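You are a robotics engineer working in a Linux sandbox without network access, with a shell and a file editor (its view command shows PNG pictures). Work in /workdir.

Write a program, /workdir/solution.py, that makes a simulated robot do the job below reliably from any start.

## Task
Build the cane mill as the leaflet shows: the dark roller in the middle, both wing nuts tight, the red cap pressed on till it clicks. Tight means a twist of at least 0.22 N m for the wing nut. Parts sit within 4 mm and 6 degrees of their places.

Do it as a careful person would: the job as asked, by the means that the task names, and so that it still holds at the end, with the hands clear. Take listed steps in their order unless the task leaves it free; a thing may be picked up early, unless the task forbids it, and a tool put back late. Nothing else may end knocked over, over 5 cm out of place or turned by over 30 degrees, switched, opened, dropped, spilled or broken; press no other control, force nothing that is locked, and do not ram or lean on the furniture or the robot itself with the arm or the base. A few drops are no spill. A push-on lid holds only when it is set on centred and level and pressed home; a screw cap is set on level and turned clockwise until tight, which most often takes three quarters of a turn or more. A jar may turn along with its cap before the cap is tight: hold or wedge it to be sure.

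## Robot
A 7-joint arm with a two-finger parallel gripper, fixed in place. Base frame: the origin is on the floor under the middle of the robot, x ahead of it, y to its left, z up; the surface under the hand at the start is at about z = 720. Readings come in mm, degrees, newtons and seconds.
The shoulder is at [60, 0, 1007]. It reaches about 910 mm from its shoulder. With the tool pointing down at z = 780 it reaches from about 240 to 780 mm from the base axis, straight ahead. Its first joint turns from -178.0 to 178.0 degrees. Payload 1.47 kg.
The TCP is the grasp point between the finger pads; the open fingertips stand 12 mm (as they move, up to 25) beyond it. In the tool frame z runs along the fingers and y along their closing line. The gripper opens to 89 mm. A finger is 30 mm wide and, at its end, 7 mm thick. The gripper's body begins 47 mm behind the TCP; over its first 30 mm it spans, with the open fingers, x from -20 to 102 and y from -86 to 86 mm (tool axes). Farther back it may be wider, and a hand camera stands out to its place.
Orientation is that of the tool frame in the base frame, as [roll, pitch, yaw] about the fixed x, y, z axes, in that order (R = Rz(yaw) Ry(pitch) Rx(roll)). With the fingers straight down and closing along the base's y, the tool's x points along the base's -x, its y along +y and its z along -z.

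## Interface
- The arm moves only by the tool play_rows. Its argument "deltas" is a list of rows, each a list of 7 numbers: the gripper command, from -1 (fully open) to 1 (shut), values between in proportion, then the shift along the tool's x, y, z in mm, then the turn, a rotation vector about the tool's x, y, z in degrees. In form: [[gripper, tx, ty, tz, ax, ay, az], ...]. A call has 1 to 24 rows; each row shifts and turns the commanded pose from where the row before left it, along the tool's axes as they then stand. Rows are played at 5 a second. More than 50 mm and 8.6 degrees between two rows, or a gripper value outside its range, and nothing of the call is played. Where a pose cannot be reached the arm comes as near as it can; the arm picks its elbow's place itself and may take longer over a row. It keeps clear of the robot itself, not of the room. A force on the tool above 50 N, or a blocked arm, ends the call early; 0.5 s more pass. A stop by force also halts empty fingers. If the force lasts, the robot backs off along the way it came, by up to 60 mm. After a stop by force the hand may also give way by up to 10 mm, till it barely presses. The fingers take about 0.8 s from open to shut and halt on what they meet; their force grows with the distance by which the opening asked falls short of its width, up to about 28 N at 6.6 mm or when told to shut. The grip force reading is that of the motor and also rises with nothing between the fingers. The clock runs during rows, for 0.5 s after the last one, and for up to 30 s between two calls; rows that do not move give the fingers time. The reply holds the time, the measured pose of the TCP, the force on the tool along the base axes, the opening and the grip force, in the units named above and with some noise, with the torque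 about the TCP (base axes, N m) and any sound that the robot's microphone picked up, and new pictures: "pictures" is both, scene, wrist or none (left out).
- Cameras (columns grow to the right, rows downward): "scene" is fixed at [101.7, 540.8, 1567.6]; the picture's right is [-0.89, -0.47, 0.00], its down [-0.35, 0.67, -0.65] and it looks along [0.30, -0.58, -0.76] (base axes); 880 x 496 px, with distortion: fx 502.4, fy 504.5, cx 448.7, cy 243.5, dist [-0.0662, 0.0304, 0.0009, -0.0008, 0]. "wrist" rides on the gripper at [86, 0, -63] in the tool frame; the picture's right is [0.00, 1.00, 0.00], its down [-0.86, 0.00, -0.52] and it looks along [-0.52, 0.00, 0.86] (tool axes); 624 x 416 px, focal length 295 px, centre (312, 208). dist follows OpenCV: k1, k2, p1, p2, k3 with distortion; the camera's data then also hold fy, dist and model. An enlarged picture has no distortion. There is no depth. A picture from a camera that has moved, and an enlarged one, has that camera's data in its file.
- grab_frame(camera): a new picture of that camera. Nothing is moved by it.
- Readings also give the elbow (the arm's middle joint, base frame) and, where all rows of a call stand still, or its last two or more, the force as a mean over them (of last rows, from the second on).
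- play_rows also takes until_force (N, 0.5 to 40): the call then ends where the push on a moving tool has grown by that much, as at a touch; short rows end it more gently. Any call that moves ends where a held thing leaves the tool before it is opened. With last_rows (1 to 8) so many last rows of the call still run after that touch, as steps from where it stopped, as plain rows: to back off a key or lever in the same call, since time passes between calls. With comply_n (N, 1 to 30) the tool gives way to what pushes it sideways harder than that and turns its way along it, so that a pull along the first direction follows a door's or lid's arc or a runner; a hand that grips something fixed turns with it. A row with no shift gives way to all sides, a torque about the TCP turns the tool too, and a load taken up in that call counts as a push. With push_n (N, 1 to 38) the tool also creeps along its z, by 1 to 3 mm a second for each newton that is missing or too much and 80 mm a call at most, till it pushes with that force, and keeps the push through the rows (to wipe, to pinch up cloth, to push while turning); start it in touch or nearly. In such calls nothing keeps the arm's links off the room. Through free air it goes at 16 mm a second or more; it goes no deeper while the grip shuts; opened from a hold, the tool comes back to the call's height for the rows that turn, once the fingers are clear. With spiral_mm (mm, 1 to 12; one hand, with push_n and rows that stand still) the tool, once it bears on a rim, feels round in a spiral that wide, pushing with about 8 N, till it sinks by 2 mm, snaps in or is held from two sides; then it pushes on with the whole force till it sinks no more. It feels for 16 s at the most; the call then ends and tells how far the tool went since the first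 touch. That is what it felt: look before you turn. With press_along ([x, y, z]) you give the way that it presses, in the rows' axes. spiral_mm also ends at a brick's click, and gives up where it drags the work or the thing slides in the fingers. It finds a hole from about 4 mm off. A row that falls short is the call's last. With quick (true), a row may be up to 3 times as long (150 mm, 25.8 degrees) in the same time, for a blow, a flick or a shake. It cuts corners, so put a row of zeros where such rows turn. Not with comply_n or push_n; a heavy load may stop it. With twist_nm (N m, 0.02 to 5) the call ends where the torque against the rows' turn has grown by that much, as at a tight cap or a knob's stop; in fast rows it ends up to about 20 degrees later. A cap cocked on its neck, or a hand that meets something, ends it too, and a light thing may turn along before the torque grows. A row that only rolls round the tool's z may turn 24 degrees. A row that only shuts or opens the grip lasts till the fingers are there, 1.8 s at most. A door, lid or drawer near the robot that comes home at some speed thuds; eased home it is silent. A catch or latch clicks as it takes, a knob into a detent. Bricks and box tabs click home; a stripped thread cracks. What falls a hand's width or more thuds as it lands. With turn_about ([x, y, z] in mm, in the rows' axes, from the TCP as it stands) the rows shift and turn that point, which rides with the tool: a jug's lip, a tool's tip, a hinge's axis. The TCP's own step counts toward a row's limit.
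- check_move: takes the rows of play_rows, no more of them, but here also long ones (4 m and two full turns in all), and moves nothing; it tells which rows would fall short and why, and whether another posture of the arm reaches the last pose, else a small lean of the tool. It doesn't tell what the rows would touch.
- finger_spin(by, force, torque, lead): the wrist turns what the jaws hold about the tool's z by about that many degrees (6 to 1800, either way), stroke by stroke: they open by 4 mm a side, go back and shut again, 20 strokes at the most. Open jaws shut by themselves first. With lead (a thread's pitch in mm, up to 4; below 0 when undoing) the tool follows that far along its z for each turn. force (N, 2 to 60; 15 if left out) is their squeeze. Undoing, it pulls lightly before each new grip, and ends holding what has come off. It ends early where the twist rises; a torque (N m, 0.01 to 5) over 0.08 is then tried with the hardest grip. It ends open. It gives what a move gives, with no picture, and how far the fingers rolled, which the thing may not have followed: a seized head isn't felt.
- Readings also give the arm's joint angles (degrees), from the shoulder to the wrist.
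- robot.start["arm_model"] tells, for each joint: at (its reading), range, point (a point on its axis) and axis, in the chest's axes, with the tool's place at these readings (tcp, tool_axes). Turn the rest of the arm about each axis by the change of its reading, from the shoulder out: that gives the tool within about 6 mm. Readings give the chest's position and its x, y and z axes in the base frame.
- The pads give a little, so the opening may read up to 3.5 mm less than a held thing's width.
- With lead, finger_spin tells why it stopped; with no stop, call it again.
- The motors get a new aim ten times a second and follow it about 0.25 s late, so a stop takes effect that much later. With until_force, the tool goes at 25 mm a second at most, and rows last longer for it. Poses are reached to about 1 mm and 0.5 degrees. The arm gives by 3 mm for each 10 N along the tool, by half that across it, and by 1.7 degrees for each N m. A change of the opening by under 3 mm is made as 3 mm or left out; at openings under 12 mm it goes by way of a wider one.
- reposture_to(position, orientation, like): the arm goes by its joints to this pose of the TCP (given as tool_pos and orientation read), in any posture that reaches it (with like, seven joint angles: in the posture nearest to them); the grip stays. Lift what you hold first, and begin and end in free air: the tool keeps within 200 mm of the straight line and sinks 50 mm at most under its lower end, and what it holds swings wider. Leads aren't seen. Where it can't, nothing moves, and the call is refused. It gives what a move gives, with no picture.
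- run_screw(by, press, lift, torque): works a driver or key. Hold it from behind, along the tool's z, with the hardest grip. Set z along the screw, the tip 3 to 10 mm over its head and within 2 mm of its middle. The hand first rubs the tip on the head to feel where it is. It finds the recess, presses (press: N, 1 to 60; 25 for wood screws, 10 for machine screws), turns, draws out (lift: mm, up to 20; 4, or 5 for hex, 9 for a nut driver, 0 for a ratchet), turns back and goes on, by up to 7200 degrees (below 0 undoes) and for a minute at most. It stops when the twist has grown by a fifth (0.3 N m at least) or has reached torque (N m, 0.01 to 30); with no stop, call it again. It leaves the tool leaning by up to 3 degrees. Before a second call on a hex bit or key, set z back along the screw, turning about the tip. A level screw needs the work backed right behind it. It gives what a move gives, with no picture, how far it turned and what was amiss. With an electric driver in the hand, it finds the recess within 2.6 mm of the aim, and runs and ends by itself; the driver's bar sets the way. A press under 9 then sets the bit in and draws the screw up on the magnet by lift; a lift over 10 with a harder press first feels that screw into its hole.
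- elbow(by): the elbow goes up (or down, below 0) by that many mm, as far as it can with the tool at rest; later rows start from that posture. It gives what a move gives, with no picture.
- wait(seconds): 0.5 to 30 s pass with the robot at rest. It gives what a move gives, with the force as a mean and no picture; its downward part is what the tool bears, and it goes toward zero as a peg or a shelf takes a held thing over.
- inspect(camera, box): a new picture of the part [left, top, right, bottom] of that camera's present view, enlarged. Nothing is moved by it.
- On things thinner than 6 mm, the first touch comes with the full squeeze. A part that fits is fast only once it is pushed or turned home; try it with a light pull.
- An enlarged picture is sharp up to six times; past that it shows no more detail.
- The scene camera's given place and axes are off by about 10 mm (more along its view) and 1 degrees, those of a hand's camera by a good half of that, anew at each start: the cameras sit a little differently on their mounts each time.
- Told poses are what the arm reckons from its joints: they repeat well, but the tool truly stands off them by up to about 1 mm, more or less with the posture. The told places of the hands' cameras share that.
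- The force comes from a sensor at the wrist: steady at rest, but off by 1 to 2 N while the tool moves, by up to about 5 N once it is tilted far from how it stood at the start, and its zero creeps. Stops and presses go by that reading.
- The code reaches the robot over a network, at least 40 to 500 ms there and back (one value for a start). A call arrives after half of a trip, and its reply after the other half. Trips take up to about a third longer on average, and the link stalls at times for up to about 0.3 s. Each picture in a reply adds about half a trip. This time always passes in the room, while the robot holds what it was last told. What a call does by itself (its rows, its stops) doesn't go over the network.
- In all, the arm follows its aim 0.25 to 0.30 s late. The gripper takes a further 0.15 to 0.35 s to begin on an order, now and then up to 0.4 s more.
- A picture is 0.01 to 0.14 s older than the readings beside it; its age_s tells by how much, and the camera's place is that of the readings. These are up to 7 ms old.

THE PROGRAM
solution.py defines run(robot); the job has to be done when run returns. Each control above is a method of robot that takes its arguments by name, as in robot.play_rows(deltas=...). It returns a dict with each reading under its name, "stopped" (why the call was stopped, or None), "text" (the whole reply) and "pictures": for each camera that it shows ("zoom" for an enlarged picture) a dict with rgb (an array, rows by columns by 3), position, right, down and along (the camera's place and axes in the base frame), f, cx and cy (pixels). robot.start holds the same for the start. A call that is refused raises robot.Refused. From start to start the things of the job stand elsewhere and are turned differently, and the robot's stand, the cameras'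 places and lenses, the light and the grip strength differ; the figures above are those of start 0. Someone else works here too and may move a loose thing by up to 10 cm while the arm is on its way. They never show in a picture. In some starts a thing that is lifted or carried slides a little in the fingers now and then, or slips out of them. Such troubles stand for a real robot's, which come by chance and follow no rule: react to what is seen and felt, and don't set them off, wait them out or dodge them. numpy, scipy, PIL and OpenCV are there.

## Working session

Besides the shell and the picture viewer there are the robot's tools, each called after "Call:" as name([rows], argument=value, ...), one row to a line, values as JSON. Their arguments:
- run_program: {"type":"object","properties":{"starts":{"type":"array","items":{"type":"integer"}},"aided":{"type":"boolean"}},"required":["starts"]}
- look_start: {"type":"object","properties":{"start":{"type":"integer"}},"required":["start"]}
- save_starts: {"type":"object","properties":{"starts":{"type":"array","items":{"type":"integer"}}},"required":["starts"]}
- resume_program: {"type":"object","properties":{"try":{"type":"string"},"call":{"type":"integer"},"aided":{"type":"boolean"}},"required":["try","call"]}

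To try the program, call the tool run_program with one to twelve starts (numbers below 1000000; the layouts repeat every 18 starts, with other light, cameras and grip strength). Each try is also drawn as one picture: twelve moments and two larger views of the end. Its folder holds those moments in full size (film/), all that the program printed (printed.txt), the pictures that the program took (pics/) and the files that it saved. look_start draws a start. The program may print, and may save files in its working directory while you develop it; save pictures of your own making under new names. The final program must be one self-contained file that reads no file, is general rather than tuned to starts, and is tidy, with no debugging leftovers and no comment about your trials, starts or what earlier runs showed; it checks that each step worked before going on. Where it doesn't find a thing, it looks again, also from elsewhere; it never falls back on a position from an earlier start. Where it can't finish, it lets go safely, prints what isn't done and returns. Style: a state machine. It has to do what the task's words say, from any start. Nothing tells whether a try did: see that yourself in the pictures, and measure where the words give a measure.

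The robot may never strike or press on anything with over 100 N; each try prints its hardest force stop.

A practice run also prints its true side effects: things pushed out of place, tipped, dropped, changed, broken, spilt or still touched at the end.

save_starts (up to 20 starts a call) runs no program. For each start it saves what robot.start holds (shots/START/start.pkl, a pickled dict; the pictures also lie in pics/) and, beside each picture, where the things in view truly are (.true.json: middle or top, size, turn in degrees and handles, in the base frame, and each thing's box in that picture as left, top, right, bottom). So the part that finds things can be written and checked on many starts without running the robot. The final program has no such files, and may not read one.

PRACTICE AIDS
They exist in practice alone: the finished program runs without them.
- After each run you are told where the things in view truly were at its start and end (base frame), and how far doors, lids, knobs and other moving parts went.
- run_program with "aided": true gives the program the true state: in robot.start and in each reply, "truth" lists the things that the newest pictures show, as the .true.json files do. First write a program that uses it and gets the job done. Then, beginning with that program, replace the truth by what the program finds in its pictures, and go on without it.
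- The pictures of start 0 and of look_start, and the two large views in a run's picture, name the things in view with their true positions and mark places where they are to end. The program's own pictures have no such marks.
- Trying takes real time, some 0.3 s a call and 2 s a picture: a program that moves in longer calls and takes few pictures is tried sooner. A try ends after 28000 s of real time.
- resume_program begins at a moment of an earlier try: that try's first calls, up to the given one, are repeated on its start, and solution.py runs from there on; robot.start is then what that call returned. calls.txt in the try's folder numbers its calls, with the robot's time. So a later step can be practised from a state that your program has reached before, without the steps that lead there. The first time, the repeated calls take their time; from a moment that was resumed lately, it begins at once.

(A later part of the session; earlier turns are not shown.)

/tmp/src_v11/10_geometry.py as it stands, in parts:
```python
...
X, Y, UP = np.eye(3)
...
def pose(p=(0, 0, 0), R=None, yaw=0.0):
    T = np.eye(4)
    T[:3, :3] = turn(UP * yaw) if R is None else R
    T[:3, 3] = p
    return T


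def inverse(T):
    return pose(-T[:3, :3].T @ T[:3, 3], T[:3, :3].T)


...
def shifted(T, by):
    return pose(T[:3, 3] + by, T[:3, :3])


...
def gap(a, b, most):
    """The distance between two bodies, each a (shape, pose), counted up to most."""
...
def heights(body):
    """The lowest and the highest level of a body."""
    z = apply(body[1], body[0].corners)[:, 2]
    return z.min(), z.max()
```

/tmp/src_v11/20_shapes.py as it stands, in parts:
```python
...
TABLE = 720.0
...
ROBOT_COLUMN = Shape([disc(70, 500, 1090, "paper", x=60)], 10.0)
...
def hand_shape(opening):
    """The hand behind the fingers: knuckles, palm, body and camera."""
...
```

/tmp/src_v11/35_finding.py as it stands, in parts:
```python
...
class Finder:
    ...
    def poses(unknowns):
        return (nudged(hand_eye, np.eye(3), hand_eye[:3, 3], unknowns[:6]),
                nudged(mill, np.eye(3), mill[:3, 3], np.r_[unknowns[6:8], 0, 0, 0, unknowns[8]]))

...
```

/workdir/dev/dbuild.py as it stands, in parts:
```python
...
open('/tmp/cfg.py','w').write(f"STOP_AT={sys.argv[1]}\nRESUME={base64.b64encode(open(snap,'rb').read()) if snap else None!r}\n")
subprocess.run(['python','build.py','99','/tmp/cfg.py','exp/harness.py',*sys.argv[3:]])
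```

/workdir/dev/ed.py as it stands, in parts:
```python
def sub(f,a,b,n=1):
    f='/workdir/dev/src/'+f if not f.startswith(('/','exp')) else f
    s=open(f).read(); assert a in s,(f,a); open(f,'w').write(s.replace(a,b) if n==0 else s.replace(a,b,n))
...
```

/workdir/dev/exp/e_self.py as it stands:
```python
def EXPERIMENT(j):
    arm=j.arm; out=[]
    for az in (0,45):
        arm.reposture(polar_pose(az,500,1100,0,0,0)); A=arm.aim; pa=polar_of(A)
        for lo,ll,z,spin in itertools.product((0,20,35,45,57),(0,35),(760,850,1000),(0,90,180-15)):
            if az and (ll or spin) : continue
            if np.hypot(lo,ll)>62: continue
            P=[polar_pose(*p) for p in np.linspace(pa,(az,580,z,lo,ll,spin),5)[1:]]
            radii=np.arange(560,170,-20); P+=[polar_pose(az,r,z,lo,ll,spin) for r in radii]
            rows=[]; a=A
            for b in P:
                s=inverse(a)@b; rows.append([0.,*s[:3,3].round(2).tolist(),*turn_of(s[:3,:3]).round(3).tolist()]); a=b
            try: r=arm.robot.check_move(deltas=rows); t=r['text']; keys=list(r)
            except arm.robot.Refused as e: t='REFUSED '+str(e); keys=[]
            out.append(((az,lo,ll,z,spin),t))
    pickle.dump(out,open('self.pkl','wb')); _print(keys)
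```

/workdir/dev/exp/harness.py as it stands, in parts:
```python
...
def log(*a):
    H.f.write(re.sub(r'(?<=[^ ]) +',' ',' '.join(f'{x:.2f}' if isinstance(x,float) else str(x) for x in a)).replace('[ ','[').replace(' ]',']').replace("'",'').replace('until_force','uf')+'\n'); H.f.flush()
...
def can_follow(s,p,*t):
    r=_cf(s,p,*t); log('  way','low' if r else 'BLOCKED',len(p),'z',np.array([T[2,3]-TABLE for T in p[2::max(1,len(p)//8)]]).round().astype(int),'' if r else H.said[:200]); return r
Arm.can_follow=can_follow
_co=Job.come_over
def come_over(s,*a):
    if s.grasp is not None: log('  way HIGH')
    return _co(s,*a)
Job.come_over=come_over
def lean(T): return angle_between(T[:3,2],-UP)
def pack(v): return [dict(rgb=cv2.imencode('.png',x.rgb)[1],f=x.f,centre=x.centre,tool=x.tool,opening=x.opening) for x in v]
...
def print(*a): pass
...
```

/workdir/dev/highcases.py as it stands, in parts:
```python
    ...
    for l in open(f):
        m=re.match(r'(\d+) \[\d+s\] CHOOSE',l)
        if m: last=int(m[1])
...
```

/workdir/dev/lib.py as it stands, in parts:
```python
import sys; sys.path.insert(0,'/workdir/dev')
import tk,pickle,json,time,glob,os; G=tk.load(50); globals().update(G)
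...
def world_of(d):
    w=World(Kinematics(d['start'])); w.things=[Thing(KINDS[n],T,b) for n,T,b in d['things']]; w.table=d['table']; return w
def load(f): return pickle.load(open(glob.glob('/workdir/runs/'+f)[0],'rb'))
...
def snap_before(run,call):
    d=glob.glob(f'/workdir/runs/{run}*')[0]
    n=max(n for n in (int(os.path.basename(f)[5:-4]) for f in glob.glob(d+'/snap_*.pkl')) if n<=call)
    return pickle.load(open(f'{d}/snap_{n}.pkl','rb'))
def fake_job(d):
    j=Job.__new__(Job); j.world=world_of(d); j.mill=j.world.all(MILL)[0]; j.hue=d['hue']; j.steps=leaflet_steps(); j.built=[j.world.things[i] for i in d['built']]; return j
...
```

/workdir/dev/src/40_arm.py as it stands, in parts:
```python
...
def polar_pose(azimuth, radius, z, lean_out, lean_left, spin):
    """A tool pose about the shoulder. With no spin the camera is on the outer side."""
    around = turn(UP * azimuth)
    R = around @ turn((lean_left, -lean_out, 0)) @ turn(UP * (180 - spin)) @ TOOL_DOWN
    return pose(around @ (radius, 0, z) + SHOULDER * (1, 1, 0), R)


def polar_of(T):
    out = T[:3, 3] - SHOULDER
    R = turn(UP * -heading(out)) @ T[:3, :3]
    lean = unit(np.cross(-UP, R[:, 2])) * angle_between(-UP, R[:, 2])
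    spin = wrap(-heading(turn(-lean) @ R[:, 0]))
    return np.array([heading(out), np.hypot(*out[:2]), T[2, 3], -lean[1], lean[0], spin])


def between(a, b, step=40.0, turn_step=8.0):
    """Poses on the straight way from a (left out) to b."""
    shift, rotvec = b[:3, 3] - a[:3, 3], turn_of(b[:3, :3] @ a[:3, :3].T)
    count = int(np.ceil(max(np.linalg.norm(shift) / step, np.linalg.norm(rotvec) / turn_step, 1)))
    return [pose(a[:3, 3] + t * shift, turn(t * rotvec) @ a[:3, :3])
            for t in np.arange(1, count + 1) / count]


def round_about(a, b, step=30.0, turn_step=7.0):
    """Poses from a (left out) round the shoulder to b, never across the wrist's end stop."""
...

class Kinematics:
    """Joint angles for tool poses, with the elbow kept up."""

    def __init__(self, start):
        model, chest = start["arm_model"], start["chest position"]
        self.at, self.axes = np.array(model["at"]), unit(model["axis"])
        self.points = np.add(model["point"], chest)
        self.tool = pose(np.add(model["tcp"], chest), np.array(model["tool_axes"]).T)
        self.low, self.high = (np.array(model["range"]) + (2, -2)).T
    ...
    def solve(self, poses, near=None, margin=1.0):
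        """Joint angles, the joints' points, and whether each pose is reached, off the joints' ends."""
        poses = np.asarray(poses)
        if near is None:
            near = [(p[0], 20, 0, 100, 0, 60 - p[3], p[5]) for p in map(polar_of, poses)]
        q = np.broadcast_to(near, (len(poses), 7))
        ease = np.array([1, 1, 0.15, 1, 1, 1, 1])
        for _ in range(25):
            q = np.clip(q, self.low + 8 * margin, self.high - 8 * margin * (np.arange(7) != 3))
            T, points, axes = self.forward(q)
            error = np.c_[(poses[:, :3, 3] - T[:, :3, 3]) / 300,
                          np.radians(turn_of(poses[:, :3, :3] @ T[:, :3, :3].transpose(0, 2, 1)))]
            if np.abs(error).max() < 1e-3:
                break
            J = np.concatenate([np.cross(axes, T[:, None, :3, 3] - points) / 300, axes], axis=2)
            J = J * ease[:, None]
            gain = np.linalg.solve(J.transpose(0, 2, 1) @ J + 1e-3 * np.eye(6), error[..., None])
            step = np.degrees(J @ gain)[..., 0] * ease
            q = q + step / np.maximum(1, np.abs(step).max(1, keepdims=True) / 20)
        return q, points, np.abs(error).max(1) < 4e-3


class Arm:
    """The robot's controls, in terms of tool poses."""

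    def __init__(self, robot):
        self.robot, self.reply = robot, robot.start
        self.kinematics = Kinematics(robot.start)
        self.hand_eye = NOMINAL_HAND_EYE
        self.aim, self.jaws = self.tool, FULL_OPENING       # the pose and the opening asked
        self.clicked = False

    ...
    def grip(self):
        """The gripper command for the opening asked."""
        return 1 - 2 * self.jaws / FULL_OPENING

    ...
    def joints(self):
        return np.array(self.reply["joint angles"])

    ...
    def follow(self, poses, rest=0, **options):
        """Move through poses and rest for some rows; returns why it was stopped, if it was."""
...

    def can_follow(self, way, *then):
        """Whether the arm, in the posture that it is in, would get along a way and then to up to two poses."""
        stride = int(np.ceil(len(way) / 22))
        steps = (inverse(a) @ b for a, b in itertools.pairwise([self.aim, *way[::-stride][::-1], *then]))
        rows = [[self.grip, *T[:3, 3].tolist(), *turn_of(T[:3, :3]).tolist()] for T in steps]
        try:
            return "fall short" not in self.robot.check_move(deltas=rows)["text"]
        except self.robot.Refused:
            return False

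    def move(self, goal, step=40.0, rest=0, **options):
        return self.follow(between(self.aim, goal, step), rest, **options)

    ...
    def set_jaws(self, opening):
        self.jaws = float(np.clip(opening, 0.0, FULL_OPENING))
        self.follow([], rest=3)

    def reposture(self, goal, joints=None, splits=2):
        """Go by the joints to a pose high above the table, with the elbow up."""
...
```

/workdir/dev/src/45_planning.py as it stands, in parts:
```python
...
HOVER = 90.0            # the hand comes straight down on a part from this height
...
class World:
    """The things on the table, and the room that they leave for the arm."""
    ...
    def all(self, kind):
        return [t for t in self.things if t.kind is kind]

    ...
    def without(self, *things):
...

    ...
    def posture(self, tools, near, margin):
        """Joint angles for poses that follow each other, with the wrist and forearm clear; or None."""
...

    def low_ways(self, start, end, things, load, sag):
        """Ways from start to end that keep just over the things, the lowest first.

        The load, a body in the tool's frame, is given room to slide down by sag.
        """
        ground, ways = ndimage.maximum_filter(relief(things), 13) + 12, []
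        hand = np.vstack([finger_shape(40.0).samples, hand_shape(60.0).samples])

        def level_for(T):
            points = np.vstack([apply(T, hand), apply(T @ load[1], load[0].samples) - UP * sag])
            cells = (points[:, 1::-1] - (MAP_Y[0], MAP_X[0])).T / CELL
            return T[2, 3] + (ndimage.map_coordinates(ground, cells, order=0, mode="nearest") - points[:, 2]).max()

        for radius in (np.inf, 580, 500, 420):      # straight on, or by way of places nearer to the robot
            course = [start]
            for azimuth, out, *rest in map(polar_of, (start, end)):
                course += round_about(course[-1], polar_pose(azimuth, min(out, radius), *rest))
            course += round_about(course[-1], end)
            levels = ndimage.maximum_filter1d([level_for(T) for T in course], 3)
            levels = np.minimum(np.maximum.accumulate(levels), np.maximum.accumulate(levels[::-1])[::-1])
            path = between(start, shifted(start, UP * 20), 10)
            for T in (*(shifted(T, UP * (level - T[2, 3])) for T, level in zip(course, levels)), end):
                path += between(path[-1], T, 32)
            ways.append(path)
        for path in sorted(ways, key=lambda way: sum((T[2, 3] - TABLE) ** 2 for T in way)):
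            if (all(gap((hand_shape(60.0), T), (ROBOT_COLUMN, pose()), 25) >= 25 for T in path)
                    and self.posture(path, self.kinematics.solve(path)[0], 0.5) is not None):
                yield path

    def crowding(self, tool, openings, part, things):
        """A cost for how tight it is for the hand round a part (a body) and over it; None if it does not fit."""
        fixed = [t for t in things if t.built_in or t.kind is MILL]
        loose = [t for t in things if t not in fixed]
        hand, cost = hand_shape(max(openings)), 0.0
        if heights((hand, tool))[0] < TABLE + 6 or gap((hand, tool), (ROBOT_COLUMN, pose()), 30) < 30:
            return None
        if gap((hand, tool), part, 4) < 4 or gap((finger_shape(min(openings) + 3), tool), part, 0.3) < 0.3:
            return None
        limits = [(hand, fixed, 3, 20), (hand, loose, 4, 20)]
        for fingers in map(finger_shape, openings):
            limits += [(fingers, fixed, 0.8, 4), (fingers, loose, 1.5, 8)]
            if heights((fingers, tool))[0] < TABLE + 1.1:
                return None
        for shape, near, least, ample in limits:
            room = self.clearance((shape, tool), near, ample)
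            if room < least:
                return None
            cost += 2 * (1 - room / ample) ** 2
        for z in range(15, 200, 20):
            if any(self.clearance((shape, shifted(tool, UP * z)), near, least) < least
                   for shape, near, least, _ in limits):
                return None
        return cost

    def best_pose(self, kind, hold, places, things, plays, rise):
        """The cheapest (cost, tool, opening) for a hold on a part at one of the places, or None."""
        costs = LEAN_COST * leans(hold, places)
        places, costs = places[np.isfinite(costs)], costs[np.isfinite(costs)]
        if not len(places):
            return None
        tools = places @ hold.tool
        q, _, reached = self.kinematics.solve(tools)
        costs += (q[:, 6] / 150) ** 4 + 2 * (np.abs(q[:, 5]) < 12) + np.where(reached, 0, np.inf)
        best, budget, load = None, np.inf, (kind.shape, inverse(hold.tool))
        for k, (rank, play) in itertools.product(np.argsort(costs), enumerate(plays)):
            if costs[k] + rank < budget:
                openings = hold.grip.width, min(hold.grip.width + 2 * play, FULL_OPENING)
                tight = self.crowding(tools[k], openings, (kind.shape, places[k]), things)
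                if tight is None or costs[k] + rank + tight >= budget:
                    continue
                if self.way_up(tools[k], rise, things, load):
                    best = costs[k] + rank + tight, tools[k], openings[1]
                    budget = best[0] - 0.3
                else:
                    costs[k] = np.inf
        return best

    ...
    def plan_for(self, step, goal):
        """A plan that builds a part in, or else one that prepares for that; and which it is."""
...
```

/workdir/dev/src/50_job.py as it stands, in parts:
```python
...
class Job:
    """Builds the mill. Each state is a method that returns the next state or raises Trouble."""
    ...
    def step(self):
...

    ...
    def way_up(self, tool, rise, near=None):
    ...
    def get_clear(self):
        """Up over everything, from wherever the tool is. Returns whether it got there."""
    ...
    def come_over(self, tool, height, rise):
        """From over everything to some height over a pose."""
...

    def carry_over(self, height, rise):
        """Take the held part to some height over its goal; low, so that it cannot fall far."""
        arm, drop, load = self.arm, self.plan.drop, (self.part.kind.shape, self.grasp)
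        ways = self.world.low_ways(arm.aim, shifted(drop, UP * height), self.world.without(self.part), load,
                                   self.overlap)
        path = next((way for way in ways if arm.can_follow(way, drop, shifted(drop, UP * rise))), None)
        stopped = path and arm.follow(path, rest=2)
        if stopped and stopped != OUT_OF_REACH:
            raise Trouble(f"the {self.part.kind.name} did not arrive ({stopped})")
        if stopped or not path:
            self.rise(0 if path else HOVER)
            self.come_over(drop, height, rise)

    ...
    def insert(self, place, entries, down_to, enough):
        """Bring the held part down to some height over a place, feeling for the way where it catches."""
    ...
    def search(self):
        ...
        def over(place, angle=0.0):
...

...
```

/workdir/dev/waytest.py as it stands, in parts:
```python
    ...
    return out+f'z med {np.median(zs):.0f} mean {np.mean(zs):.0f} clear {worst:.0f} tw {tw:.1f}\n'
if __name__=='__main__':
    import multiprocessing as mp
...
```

```bash
cd /workdir/dev; cat > /tmp/e3.py <<'E'
import sys; sys.path.insert(0,'/workdir/dev')
from ed import *
sub('40_arm.py','''class Kinematics:''','''def courses(start, end):
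    """Courses round the shoulder: straight on, by way of places nearer to the robot, or with the tool upright."""
    def detours(T, radius):
        azimuth, out, z, lean_out, lean_left, spin = polar_of(T)
        leans = [[(lean_out, lean_left)], [(0, 0)], [(lean_out, 0), (0, 0)], [(0, lean_left), (0, 0)]]
        return [[polar_pose(azimuth, min(out, radius), z, *lean, spin) for lean in way]
                for way in leans[:4 if np.hypot(lean_out, lean_left) > 15 else 1]]

    farthest = max(polar_of(start)[1], polar_of(end)[1])
    for radius in {min(farthest, r) for r in (np.inf, 580, 500, 420)}:
        for first, last in itertools.product(detours(start, radius), detours(end, radius)):
            yield [T for a, b in itertools.pairwise((start, *first, *last[::-1], end)) for T in round_about(a, b)]


class Kinematics:''')
sub('40_arm.py','''        return q, points, np.abs(error).max(1) < 4e-3
''','''        return q, points, np.abs(error).max(1) < 4e-3

    def track(self, poses, q):
        """The joint angles from q on along poses; None if the arm falls short or its wrist may turn over."""
        angles = [self.solve(poses[:1], q * (np.arange(7) != 2), 0.5)[0][0]]
        for T in poses[1:]:
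            (q,), _, (reached,) = self.solve([T], angles[-1], 0.5)
            if not reached or abs(q[4] - angles[-1][4]) > 25 or abs(q[4]) > max(125, abs(angles[0][4]) + 10):
                return None
            angles.append(q)
        return np.array(angles)
''')
sub('45_planning.py','''    def low_ways(self, start, end, things, load, sag):
        """Ways from start to end that keep just over the things, the lowest first.
''','''    def low_way(self, start, joints, end, things, load, sag):
        """The lowest way from start to end that keeps over the things; None if the arm cannot follow any.
''')
between('45_planning.py','        for radius in (np.inf, 580, 500, 420):','            levels = ndimage.maximum_filter1d','''        for course in ([start, *course] for course in courses(start, end)):
''')
between('45_planning.py','            if (all(gap((hand_shape(60.0), T), (ROBOT_COLUMN','    def crowding','''            angles = self.kinematics.track([start, *path], joints)
            if (angles is not None and self.posture(path, angles[1:], 0.5) is not None
                    and all(gap((hand_shape(60.0), T), (ROBOT_COLUMN, pose()), 25) >= 25 for T in path)):
                return path
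        return None

''')
between('50_job.py','        ways = self.world.low_ways(','        stopped = path and','''        path = self.world.low_way(arm.aim, arm.joints, shifted(drop, UP * height), self.world.without(self.part),
                                  load, self.overlap)
''')
between('40_arm.py','    def can_follow(self, way, *then):','        rows = [[self.grip','''    def can_follow(self, way):
        """Whether the arm would get along a way from the posture that it is in."""
        stride = int(np.ceil(len(way) / 24))
        steps = (inverse(a) @ b for a, b in itertools.pairwise([self.aim, *way[::-stride][::-1]]))
''')
sub('exp/harness.py',"_co=Job.come_over\ndef come_over(s,*a):\n    if s.grasp is not None: log('  way HIGH')\n    return _co(s,*a)\nJob.come_over=come_over\n","""_lw=World.low_way
def low_way(s,*r):
    p=_lw(s,*r); log('  way','HIGH' if p is None else f'low {len(p)} z',*([] if p is None else [np.array([T[2,3]-TABLE for T in p[2::max(1,len(p)//8)]]).round().astype(int)])); return p
World.low_way=low_way
""")
sub('exp/harness.py',"log('  way','low' if r else 'BLOCKED'","log('  retreat','free' if r else 'BLOCKED'")
E
python /tmp/e3.py
cat > leancases.py <<'E'
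from lib import *
import re
jobs=[]
for f in sorted(glob.glob('/workdir/runs/04[168]*/log.txt')):
    last=None
    for l in open(f):
        m=re.match(r'(\d+) \[\d+s\] CHOOSE',l)
        if m: last=int(m[1])
        m=re.search(r'  plan .* lean (\d+)/(\d+)',l)
        if m and max(int(m[1]),int(m[2]))>18: jobs.append((f.split('/')[3],last))
def one(job):
    d=snap_before(*job); j=fake_job(d); w=j.world; step=j.steps[len(j.built)]
    try: p,b=w.plan_for(step,j.mill.pose@step.place)
    except Trouble: return None
    if p.hold.rough or not p.hold.grip.lifts: return None
    h=(step.entries[0]-step.release+20) if b else 22
    return dict(job=job,snap=d,index=w.things.index(p.thing),start=p.pick,drop=p.drop,h=h,grasp=inverse(p.hold.tool),b=b)
if __name__=='__main__':
    import multiprocessing as mp
    print(len(jobs))
    with mp.Pool(2) as p: out=[o for o in p.map(one,jobs) if o]
    pickle.dump(out,open('lean.pkl','wb')); print(len(out))
E
time timeout 570 python leancases.py
```

```text
82
82
real	1m13.018s
user	2m6.966s
sys	0m0.358s
```

```bash
cd /workdir/dev; cat > leanways.py <<'E'
from lib import *
def one(c):
    w=world_of(c['snap']); t=w.things[c['index']]; others=w.without(t); load=(t.kind.shape,c['grasp'])
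    way=w.way_up(c['start'],HOVER,others) or w.way_up(c['start'],HOVER,others,margin=0.)
    q=w.kinematics.solve([c['start']])[0][0]; end=shifted(c['drop'],UP*c['h']); t0=time.time()
    path=w.low_way(c['start'],q,end,others,load,13); dt=time.time()-t0
    qe=w.kinematics.solve([c['drop']])[0][0]
    txt=f"{c['job'][0][-6:]} {t.kind.name[:8]:8} {polar_of(c['start'])[1:].round()} q{q[4:].round()} -> {polar_of(c['drop'])[1:].round()} q{qe[4:].round()} {dt:.1f}s "
    if path:
        A=w.kinematics.track([c['start'],*path],q); z=[heights((load[0],T@load[1]))[0]-TABLE for T in path]
        txt+=f"n{len(path)} zmax {max(z):.0f} mean {np.mean(z):.0f} end{A[-1,4:].round()}"
    else: txt+='HIGH'
    return txt.replace('. ',' ').replace('.]',']'),dict(way=(way.top,way.corner,way.joints),start=c['start'],path=path,drop=c['drop'],name=t.kind.name)
if __name__=='__main__':
    import multiprocessing as mp,re
    with mp.Pool(2) as p: out=p.map(one,pickle.load(open('lean.pkl','rb')))
    for k,(t,_) in enumerate(out): print(k,re.sub(' +',' ',t))
    pickle.dump([o for _,o in out],open('leanways.pkl','wb'))
E
time python leanways.py
```

```text
0 art100 wing nut [532 748 -0 -0 88] q[-0 35 88] -> [457 750 60 6 -6] q[-10 -80 -6] 0.5s n44 zmax 152 mean 71 end[-11 -78 -4]
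1 art100 wing nut [456 747 57 5 -5] q[ -8 -76 -6] -> [478 756 -3 -0 -2] q[-0 35 -2] 0.2s n15 zmax 28 mean 24 end[-10 39 5]
2 art100 wing nut [514 746 2 4 115] q[ 8 30 107] -> [469 750 -33 -3 -6] q[-3 79 -3] 0.2s n24 zmax 25 mean 24 end[-3 81 -3]
3 art100 wing nut [456 747 56 8 -8] q[-13 -75 -9] -> [478 756 -3 0 5] q[ 0 35 4] 0.2s n15 zmax 28 mean 24 end[-15 40 16]
4 art104 bush [318 756 -12 -56 102] q[-44 71 163] -> [514 750 -33 2 3] q[ 1 86 2] 0.9s n33 zmax 44 mean 30 end[ 0 88 3]
5 art104 bush [466 748 57 -4 4] q[ 6 -75 5] -> [502 757 -33 2 3] q[ 1 84 2] 0.7s n19 zmax 28 mean 25 end[ 5 87 -1]
6 art104 wing nut [345 750 14 55 -76] q[ 67 62 -164] -> [490 750 -33 0 0] q[ 0 82 -0] 0.5s n23 zmax 27 mean 25 end[ 0 84 -0]
7 art104 wing nut [ 387 745 0 0 -131] q[ 0 21 -131] -> [460 749 60 -0 0] q[ 0 -81 0] 0.3s n27 zmax 65 mean 34 end[ 0 -79 -2]
8 art104 wing nut [ 387 745 0 0 -131] q[ 0 21 -131] -> [460 749 60 -0 0] q[ 0 -81 0] 0.2s n27 zmax 65 mean 34 end[ 0 -79 -2]
9 art104 crank [620 750 7 57 -83] q[ 59 73 -134] -> [481 767 -33 4 6] q[ 3 82 4] 0.9s n24 zmax 28 mean 25 end[ 4 84 3]
10 tart90 wing nut [680 745 -0 -0 20] q[-0 56 20] -> [460 749 60 -6 6] q[ 10 -80 6] 0.4s n26 zmax 53 mean 34 end[ 11 -78 4]
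11 tart90 wing nut [457 749 56 -3 8] q[ 5 -74 9] -> [478 756 -3 -0 -5] q[-0 35 -4] 0.3s n15 zmax 28 mean 24 end[ 6 39 -9]
12 tart90 wing nut [ 474 745 0 0 -153] q[ 0 29 -153] -> [460 749 60 2 -2] q[ -3 -81 -2] 0.2s n30 zmax 26 mean 25 end[ -2 -78 -13]
13 tart90 wing nut [ 480 747 -1 0 -149] q[ 0 31 -149] -> [460 749 60 2 -2] q[ -3 -81 -2] 0.2s n29 zmax 26 mean 25 end[ -2 -78 -14]
14 tart91 wing nut [451 750 54 18 -18] q[-28 -65 -24] -> [490 750 -33 -2 -3] q[-1 82 -2] 0.6s n21 zmax 28 mean 25 end[-2 84 -1]
15 tart91 wing nut [290 745 -0 -0 2] q[ 0 16 2] -> [460 749 60 3 -3] q[ -5 -81 -3] 0.3s n34 zmax 93 mean 40 end[ -4 -78 -11]
16 tart91 gear [821 763 31 -10 18] q[-20 30 35] -> [507 763 27 19 -36] q[ 88 19 -121] 1.1s n17 zmax 26 mean 24 end[ 81 17 -114]
17 tart97 wing nut [607 745 0 -0 -65] q[ -0 44 -65] -> [460 749 60 -0 0] q[ 0 -81 -0] 0.2s n20 zmax 85 mean 46 end[ 0 -79 -2]
18 tart97 wing nut [294 745 -0 0 114] q[ -0 16 114] -> [460 749 60 -0 0] q[ 0 -81 -0] 0.2s n27 zmax 26 mean 24 end[ -0 -79 0]
19 tart99 dark rol [ 585 770 -17 -8 -161] q[ -7 74 -155] -> [518 788 -44 -7 -9] q[ -5 113 -6] 1.1s n29 zmax 142 mean 72 end[ -4 115 -7]
20 tart99 bush [786 752 24 -23 45] q[-36 43 73] -> [488 752 33 2 -3] q[ -1 -26 -5] 0.9s n33 zmax 147 mean 57 end[ -2 -22 -3]
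21 tart99 wing nut [286 745 -0 -0 23] q[-0 15 23] -> [460 749 60 6 -6] q[-10 -80 -6] 0.2s n24 zmax 34 mean 27 end[-11 -78 -4]
22 tart99 wing nut [488 745 -0 0 131] q[ 0 30 131] -> [480 749 60 7 -7] q[-12 -76 -6] 0.4s n36 zmax 27 mean 25 end[-12 -74 -4]
23 art110 pale rol [843 756 36 -0 26] q[-0 26 26] -> [ 557 756 -32 16 -128] q[ 12 97 -135] 1.4s n32 zmax 54 mean 39 end[ 10 99 -134]
24 art110 pale rol [846 758 37 3 26] q[ 7 26 20] -> [555 759 -34 -13 133] q[ -9 99 139] 1.1s n24 zmax 55 mean 40 end[ -8 101 138]
25 art110 pale rol [548 752 24 23 138] q[76 23 65] -> [541 786 57 -3 3] q[ 5 -59 2] 1.0s n34 zmax 29 mean 25 end[ 3 -55 7]
26 art110 pale rol [549 753 22 25 139] q[72 27 70] -> [541 786 57 -3 3] q[ 5 -59 2] 0.9s n34 zmax 29 mean 25 end[ 3 -55 7]
27 art111 bush [570 754 4 -2 -11] q[-4 33 -8] -> [500 752 16 -12 37] q[-51 14 84] 0.2s n26 zmax 64 mean 42 end[-45 17 79]
28 art111 pillar [ 404 749 -10 56 -100] q[ 47 73 -157] -> [407 786 -33 2 3] q[ 1 75 2] 0.3s n25 zmax 28 mean 26 end[ 2 78 1]
29 art111 pillar [401 754 1 33 79] q[49 45 24] -> [369 781 56 13 -13] q[-23 -82 -21] 0.4s n30 zmax 28 mean 26 end[-25 -80 -13]
30 art111 bush [ 497 753 22 -19 -144] q[-77 18 -70] -> [496 748 57 -6 6] q[ 10 -69 5] 0.8s n38 zmax 27 mean 25 end[ 11 -67 2]
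31 art111 bush [ 495 755 25 -22 -144] q[-87 21 -59] -> [492 750 57 -6 6] q[ 10 -70 5] 0.8s n38 zmax 27 mean 25 end[ 11 -67 2]
32 art111 wing nut [458 745 -0 0 111] q[ 0 27 111] -> [460 749 60 -0 0] q[ 0 -81 0] 0.2s n26 zmax 26 mean 24 end[ -0 -79 2]
33 art111 wing nut [376 745 -0 0 163] q[ 0 21 163] -> [480 749 60 3 -3] q[ -5 -77 -3] 0.2s n35 zmax 60 mean 37 end[ -5 -75 -7]
34 art112 wing nut [267 745 0 -0 -7] q[-0 15 -7] -> [440 749 60 3 -3] q[ -5 -84 -4] 0.2s n25 zmax 47 mean 32 end[ -5 -81 -14]
35 art112 wing nut [174 750 -1 -33 -88] q[-45 42 -20] -> [479 757 27 -3 6] q[ 10 -15 1] 0.6s n28 zmax 26 mean 24 end[-94 -2 91]
36 art112 red cap [494 751 -2 -15 -84] q[-24 39 -59] -> [462 751 25 -0 0] q[ -0 -14 0] 0.5s n21 zmax 26 mean 24 end[ 5 -10 -4]
37 art112 red cap [459 752 -3 23 84] q[34 43 48] -> [461 754 25 -0 0] q[ -0 -14 0] 0.4s n20 zmax 26 mean 24 end[ 84 -6 -73]
38 art112 red cap [ 460 750 18 -20 -132] q[-73 21 -61] -> [485 747 -44 -41 137] q[-26 108 155] 0.7s n44 zmax 26 mean 25 end[-26 109 154]
39 art112 red cap [467 751 -2 7 136] q[ 12 33 123] -> [464 753 35 -0 0] q[ -0 -33 0] 0.2s n31 zmax 26 mean 24 end[ -0 -29 0]
40 art113 wing nut [282 745 0 -0 -64] q[ 0 15 -64] -> [460 749 60 3 -3] q[ -5 -81 -3] 0.3s n35 zmax 80 mean 42 end[ -4 -78 -10]
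41 art113 wing nut [356 750 32 8 166] q[150 14 18] -> [459 757 27 1 -3] q[ -7 -17 1] 0.6s n33 zmax 25 mean 24 end[ 109 -4 -102]
42 art113 wing nut [468 747 56 12 -12] q[-20 -71 -12] -> [478 756 -3 -0 -7] q[-1 35 -6] 0.1s n15 zmax 28 mean 24 end[-19 40 7]
43 art114 wing nut [431 750 -23 -52 114] q[-38 83 156] -> [490 750 -33 -3 -6] q[-2 82 -3] 0.6s n27 zmax 26 mean 25 end[-3 84 -3]
44 art114 wing nut [288 745 0 0 -91] q[ -0 16 -91] -> [460 749 60 6 -6] q[-10 -80 -6] 0.3s n35 zmax 103 mean 48 end[-11 -78 -4]
45 art116 bush [771 750 20 1 -2] q[ 1 36 -3] -> [467 750 16 12 -36] q[ 58 13 -91] 0.8s n20 zmax 53 mean 35 end[ 50 14 -83]
46 art116 wing nut [ 235 745 0 0 -163] q[ 0 14 -163] -> [460 749 60 6 -6] q[-10 -80 -6] 0.3s n37 zmax 27 mean 25 end[-11 -78 -4]
47 art116 wing nut [457 747 57 7 -7] q[-12 -75 -8] -> [478 756 -3 0 5] q[ 0 35 4] 0.1s n15 zmax 28 mean 24 end[-14 39 15]
48 art117 dark rol [ 585 770 -18 -8 -160] q[ -7 74 -155] -> [537 788 -39 22 30] q[ 16 110 22] 1.2s n32 zmax 149 mean 69 end[ 17 112 22]
49 art117 dark rol [ 586 770 -18 -9 -158] q[ -8 76 -151] -> [537 788 -39 22 30] q[ 16 110 22] 1.1s n32 zmax 151 mean 70 end[ 17 112 22]
50 art117 bush [786 752 23 -23 45] q[-36 43 73] -> [488 752 33 2 -3] q[ -1 -26 -5] 1.1s n37 zmax 198 mean 72 end[ -2 -22 -3]
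51 art117 bush [352 756 -14 -55 104] q[-43 74 161] -> [494 750 -33 -3 -6] q[-2 82 -3] 0.6s n27 zmax 27 mean 25 end[-3 85 -3]
52 art117 bush [445 748 57 6 -6] q[-10 -78 -8] -> [482 757 -33 -3 -6] q[-3 81 -3] 0.5s n19 zmax 28 mean 25 end[-11 84 2]
53 art117 wing nut [286 745 -0 -0 22] q[ 0 15 22] -> [460 749 60 6 -6] q[-10 -80 -6] 0.3s n24 zmax 34 mean 27 end[-11 -78 -4]
54 art117 wing nut [466 745 -0 0 129] q[ -0 28 129] -> [460 749 60 2 -2] q[ -3 -81 -2] 0.2s n27 zmax 26 mean 24 end[ -3 -78 -5]
55 art117 crank [500 752 -29 16 29] q[13 79 17] -> [445 766 57 4 -4] q[ -6 -76 -5] 0.7s n22 zmax 33 mean 26 end[ -7 -73 -2]
56 art118 pale rol [533 752 10 44 -78] q[ 59 55 -138] -> [ 542 788 43 -12 -165] q[-140 14 -27] 2.8s HIGH
57 art118 pale rol [533 754 18 43 -81] q[ 70 50 -153] -> [ 542 788 43 -12 -165] q[-140 14 -27] 2.7s HIGH
58 art118 pale rol [535 756 9 44 -76] q[ 58 56 -134] -> [538 784 43 12 165] q[141 15 25] 4.5s HIGH
59 art118 pale rol [ 579 754 9 -32 -100] q[-49 45 -53] -> [541 786 57 0 -0] q[ 0 -59 -0] 1.0s n31 zmax 29 mean 25 end[ 0 -56 0]
60 art118 bush [457 756 57 7 -7] q[-12 -74 -8] -> [494 750 -33 -3 -6] q[-2 82 -3] 0.5s n19 zmax 29 mean 25 end[-17 87 6]
61 art118 bush [445 748 57 5 -5] q[ -8 -78 -7] -> [482 757 -33 -3 -6] q[-3 81 -3] 0.4s n19 zmax 28 mean 25 end[-8 84 0]
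62 art118 wing nut [533 748 -0 -0 84] q[-0 35 84] -> [457 750 60 6 -6] q[-10 -80 -6] 0.4s n43 zmax 152 mean 70 end[-11 -78 -4]
63 art118 wing nut [456 747 57 6 -6] q[-10 -76 -7] -> [478 756 -3 -0 -2] q[-0 35 -2] 0.2s n15 zmax 28 mean 24 end[-12 39 7]
64 art119 dark rol [471 766 -19 8 41] q[ 8 60 33] -> [470 777 -2 -57 92] q[-53 74 149] 0.6s n21 zmax 89 mean 41 end[-52 75 147]
65 art119 pale rol [ 574 753 25 -22 -139] q[-74 22 -68] -> [421 786 57 0 0] q[ 0 -78 0] 1.0s n37 zmax 48 mean 33 end[ 0 -74 0]
66 art119 pale rol [ 575 754 22 -26 -141] q[-67 28 -76] -> [421 786 57 0 0] q[ 0 -78 0] 1.0s n37 zmax 48 mean 33 end[ -0 -74 0]
67 art119 wing nut [325 745 -0 -0 46] q[-0 17 46] -> [440 749 60 -6 6] q[ 11 -84 7] 0.3s n24 zmax 27 mean 24 end[ 11 -81 5]
68 art119 wing nut [ 446 745 0 0 -145] q[ 0 26 -145] -> [440 749 60 -6 6] q[ 11 -84 7] 0.3s n31 zmax 47 mean 32 end[ 11 -81 5]
69 art119 gear [823 758 43 38 -41] q[ 72 39 -102] -> [439 758 57 -6 6] q[ 10 -77 8] 1.3s n49 zmax 180 mean 69 end[ 11 -75 3]
70 art119 crank [361 750 44 -9 11] q[ 17 -68 13] -> [ 461 770 44 -12 -165] q[-150 22 -15] 1.7s HIGH
71 art120 bush [426 757 2 -17 -42] q[-34 31 -7] -> [452 750 57 6 -6] q[-10 -76 -7] 0.7s n25 zmax 73 mean 32 end[-11 -74 -4]
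72 art120 wing nut [326 745 -0 0 165] q[ -0 17 165] -> [460 749 60 6 -6] q[-10 -80 -6] 0.6s n43 zmax 27 mean 25 end[-11 -78 -4]
73 art120 wing nut [465 745 -0 0 129] q[ 0 28 129] -> [460 749 60 2 -2] q[ -3 -81 -2] 0.2s n27 zmax 26 mean 24 end[ -3 -78 -5]
74 art120 wing nut [507 746 4 -1 13] q[-2 25 16] -> [470 750 -21 -26 129] q[-23 67 153] 0.3s n24 zmax 25 mean 24 end[-22 69 151]
75 art120 wing nut [463 745 -0 0 129] q[ 0 28 129] -> [460 749 60 2 -2] q[ -3 -81 -2] 0.2s n27 zmax 26 mean 24 end[ -3 -78 -5]
76 art120 wing nut [495 745 0 -0 -55] q[ 0 31 -55] -> [460 749 60 2 -2] q[ -3 -81 -2] 0.2s n18 zmax 26 mean 24 end[ -3 -78 -7]
77 art121 wing nut [435 750 -33 -46 126] q[-30 90 157] -> [490 750 -33 0 0] q[ 0 82 -0] 0.6s n28 zmax 26 mean 25 end[-1 84 1]
78 art121 wing nut [ 302 745 0 0 -111] q[ 0 16 -111] -> [460 749 60 -0 0] q[ 0 -81 0] 0.2s n22 zmax 41 mean 28 end[ 0 -79 -1]
79 art122 bush [420 748 58 -4 4] q[ 7 -85 6] -> [498 750 -10 1 3] q[ 1 47 2] 0.2s n16 zmax 27 mean 24 end[ 9 51 -4]
80 art122 wing nut [345 750 14 55 -76] q[ 66 62 -164] -> [490 750 -33 0 0] q[-0 82 -0] 0.5s n23 zmax 27 mean 25 end[ 0 84 -0]
81 art122 wing nut [ 383 750 20 -26 -127] q[-86 28 -39] -> [459 757 27 -0 0] q[ -0 -17 0] 0.6s n24 zmax 66 mean 36 end[-115 -5 104]
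real	0m31.133s
user	0m57.662s
sys	0m0.321s
```

```bash
cd /workdir/dev; cat > /tmp/e4.py <<'E'
import sys; sys.path.insert(0,'/workdir/dev')
from ed import *
sub('45_planning.py','''        costs += (q[:, 6] / 150) ** 4 + 2 * (np.abs(q[:, 5]) < 12) + np.where(reached, 0, np.inf)
''','''        straight, turned_over = (-22 < q[:, 5]) & (q[:, 5] < 12), np.abs(q[:, 4]) > 120     # of the wrist
        costs += (q[:, 6] / 150) ** 4 + 2 * straight + 4 * turned_over + np.where(reached, 0, np.inf)
''')
E
python /tmp/e4.py; timeout 400 python leancases.py; python leanways.py > /tmp/lw.txt; grep -c HIGH /tmp/lw.txt; grep -E "^(35|37|41|56|57|58|69|70|81) " /tmp/lw.txt
cat > mkfly.py <<'E'
from lib import *
C=[c for c in pickle.load(open('leanways.pkl','rb')) if c['path']]
out=[]; seen=[]
for k,c in enumerate(C):
    key=np.r_[polar_of(c['start'])[1:],polar_of(c['drop'])[1:]]/np.array([4,4,1,1,2]*2)
    if any(np.abs(key-s).max()<6 for s in seen): continue
    seen.append(key)
    a0,a1=polar_of(c['start'])[0],polar_of(c['drop'])[0]; f=min(1,40/max(abs(a1-a0),1))
    def m(T):
        p=polar_of(T); p[0]=-112+(p[0]-(a0+a1)/2)*f; return p.round(2).tolist()
    top,corner,q=c['way']; q=q.copy(); q[0]+=m(top)[0]-polar_of(top)[0]
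    out.append(dict(k=k,top=m(top),corner=m(corner),q=q.round(1).tolist(),start=m(c['start']),path=[m(T) for T in c['path']],drop=m(c['drop'])))
print(len(out))
open('exp/e_fly.py','w').write('CASES='+repr(out)+'''
def EXPERIMENT(j):
    arm=j.arm; arm.set_jaws(40); P=lambda p:polar_pose(*p)
    arm.reposture(polar_pose(-70,450,1100,0,0,0)); home=polar_pose(-112,450,1100,0,0,0)
    f=open('fly.txt','w'); J=lambda:str(arm.joints.round().astype(int).tolist())
    for c in CASES:
        arm.reposture(home); top,corner,start,drop=(P(c[n]) for n in('top','corner','start','drop'))
        arm.reposture(top,np.array(c['q'])); s=arm.follow(between(top,corner)+between(corner,start),rest=2)
        path=[P(p) for p in c['path']]; A=arm.kinematics.track([start,*path],arm.joints)
        t=f"{c['k']} {np.array(c['start'][1:]).round()} -> {np.array(c['drop'][1:]).round()} q0 {J()} {s or ''} track {A is not None}"
        s=arm.follow(path,rest=2); t+=f" end {J()} ez {arm.reply['elbow'][2]:.0f} {s or ''}"
        s=arm.move(drop,step=8); t+=f" drop {J()} {s or ''}"
        w=j.world.way_up(arm.aim,HOVER,[],None,arm.joints) or j.world.way_up(arm.aim,HOVER,[],None,arm.joints,0.)
        s=arm.follow(between(arm.aim,w.corner)+between(w.corner,w.top)) if w else 'NOWAY'
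        f.write(t+f" up {J()} {s or ''}\\n"); f.flush()
        if s: j.get_clear()
''')
E
python mkfly.py; python dbuild.py 99 - exp/e_fly.py
```

```text
82
82
0
35 art112 wing nut [174 750 -1 -33 -88] q[-45 42 -20] -> [481 757 22 -16 37] q[-78 15 111] 0.6s n31 zmax 26 mean 24 end[-71 16 104]
37 art112 red cap [459 752 -3 23 84] q[34 43 48] -> [463 754 17 18 -46] q[ 68 19 -112] 0.5s n26 zmax 25 mean 24 end[ 62 20 -105]
41 art113 wing nut [357 750 44 11 -14] q[-20 -65 -20] -> [482 756 -15 -1 -3] q[-1 54 -2] 0.6s n21 zmax 27 mean 24 end[-1 57 -2]
56 art118 pale rol [533 752 10 44 -78] q[ 59 55 -138] -> [556 788 -32 -32 -44] q[-24 103 -31] 0.7s n20 zmax 34 mean 26 end[-23 105 -32]
57 art118 pale rol [533 754 18 43 -81] q[ 70 50 -153] -> [556 788 -32 -32 -44] q[-24 103 -31] 0.6s n20 zmax 35 mean 27 end[-23 105 -32]
58 art118 pale rol [535 756 9 44 -76] q[ 58 56 -134] -> [559 784 -32 -31 -44] q[-24 104 -31] 0.5s n20 zmax 34 mean 26 end[-23 106 -32]
69 art119 gear [823 758 43 38 -41] q[ 72 39 -102] -> [439 758 57 -6 6] q[ 10 -77 8] 1.6s n49 zmax 180 mean 69 end[ 11 -75 3]
70 art119 crank [361 750 44 -9 11] q[ 17 -68 13] -> [512 770 -35 -28 -39] q[-20 96 -24] 1.0s n26 zmax 32 mean 27 end[-20 98 -24]
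81 art122 wing nut [ 383 750 20 -26 -127] q[-86 28 -39] -> [458 756 30 0 -20] q[ -1 -23 -19] 0.5s n24 zmax 66 mean 34 end[ -1 -19 -20]
63
2563 lines
```

Call:
resume_program(try="048_start119", call=1)

```text
start 119: the program ran to its end; ended at 1218 s after 427 calls; force stops 0; side effects: none; picture: runs/051_start119/film.png
truly, at the start (base frame, mm): pale roller middle [569.0, 267.0, 744.0], turned -103.0 degrees; brass bush middle [517.0, 118.0, 731.0], turned 133.0 degrees; brass bush middle [732.0, -26.0, 731.0], turned -105.0 degrees; brass bush middle [519.0, 257.0, 731.0], turned -105.0 degrees; black pillar middle [678.0, -424.0, 757.0], turned 17.0 degrees; brass bush middle [791.0, 206.0, 731.0], turned 138.0 degrees; brass bush middle [595.0, 407.0, 731.0], turned -169.0 degrees; brass bush middle [411.0, 220.0, 731.0], turned 116.0 degrees; dark king roller middle [460.0, 39.0, 798.0], turned -106.0 degrees; red head beam middle [484.0, -482.0, 726.0], turned -95.0 degrees; yellow gear middle [505.0, -71.0, 731.0], turned 174.0 degrees; yellow gear middle [570.0, -349.0, 731.0], turned -110.0 degrees; black pillar middle [510.0, -184.0, 757.0], turned 31.0 degrees; yellow gear middle [807.0, -362.0, 731.0], turned 105.0 degrees; mill crank middle [686.0, -335.0, 751.0], turned 99.0 degrees; juice strainer middle [455.0, -156.0, 744.0], turned -90.0 degrees
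truly, at the end (base frame, mm): pale roller middle [569.0, 267.0, 744.0], turned -103.0 degrees; brass bush middle [517.0, 118.0, 731.0], turned 133.0 degrees; brass bush middle [732.0, -26.0, 731.0], turned -105.0 degrees; brass bush middle [519.0, 257.0, 731.0], turned -105.0 degrees; black pillar middle [678.0, -424.0, 757.0], turned 17.0 degrees; brass bush middle [791.0, 206.0, 731.0], turned 138.0 degrees; brass bush middle [595.0, 407.0, 731.0], turned -169.0 degrees; brass bush middle [411.0, 220.0, 731.0], turned 116.0 degrees; dark king roller middle [460.0, 39.0, 798.0], turned -106.0 degrees; red head beam middle [484.0, -482.0, 726.0], turned -95.0 degrees; yellow gear middle [505.0, -71.0, 731.0], turned 174.0 degrees; yellow gear middle [570.0, -349.0, 731.0], turned -110.0 degrees; black pillar middle [510.0, -184.0, 757.0], turned 31.0 degrees; yellow gear middle [807.0, -362.0, 731.0], turned 105.0 degrees; mill crank middle [686.0, -335.0, 751.0], turned 99.0 degrees; juice strainer middle [455.0, -156.0, 744.0], turned -90.0 degrees
built 0 calls 427 real 1123s cpu 8s
```

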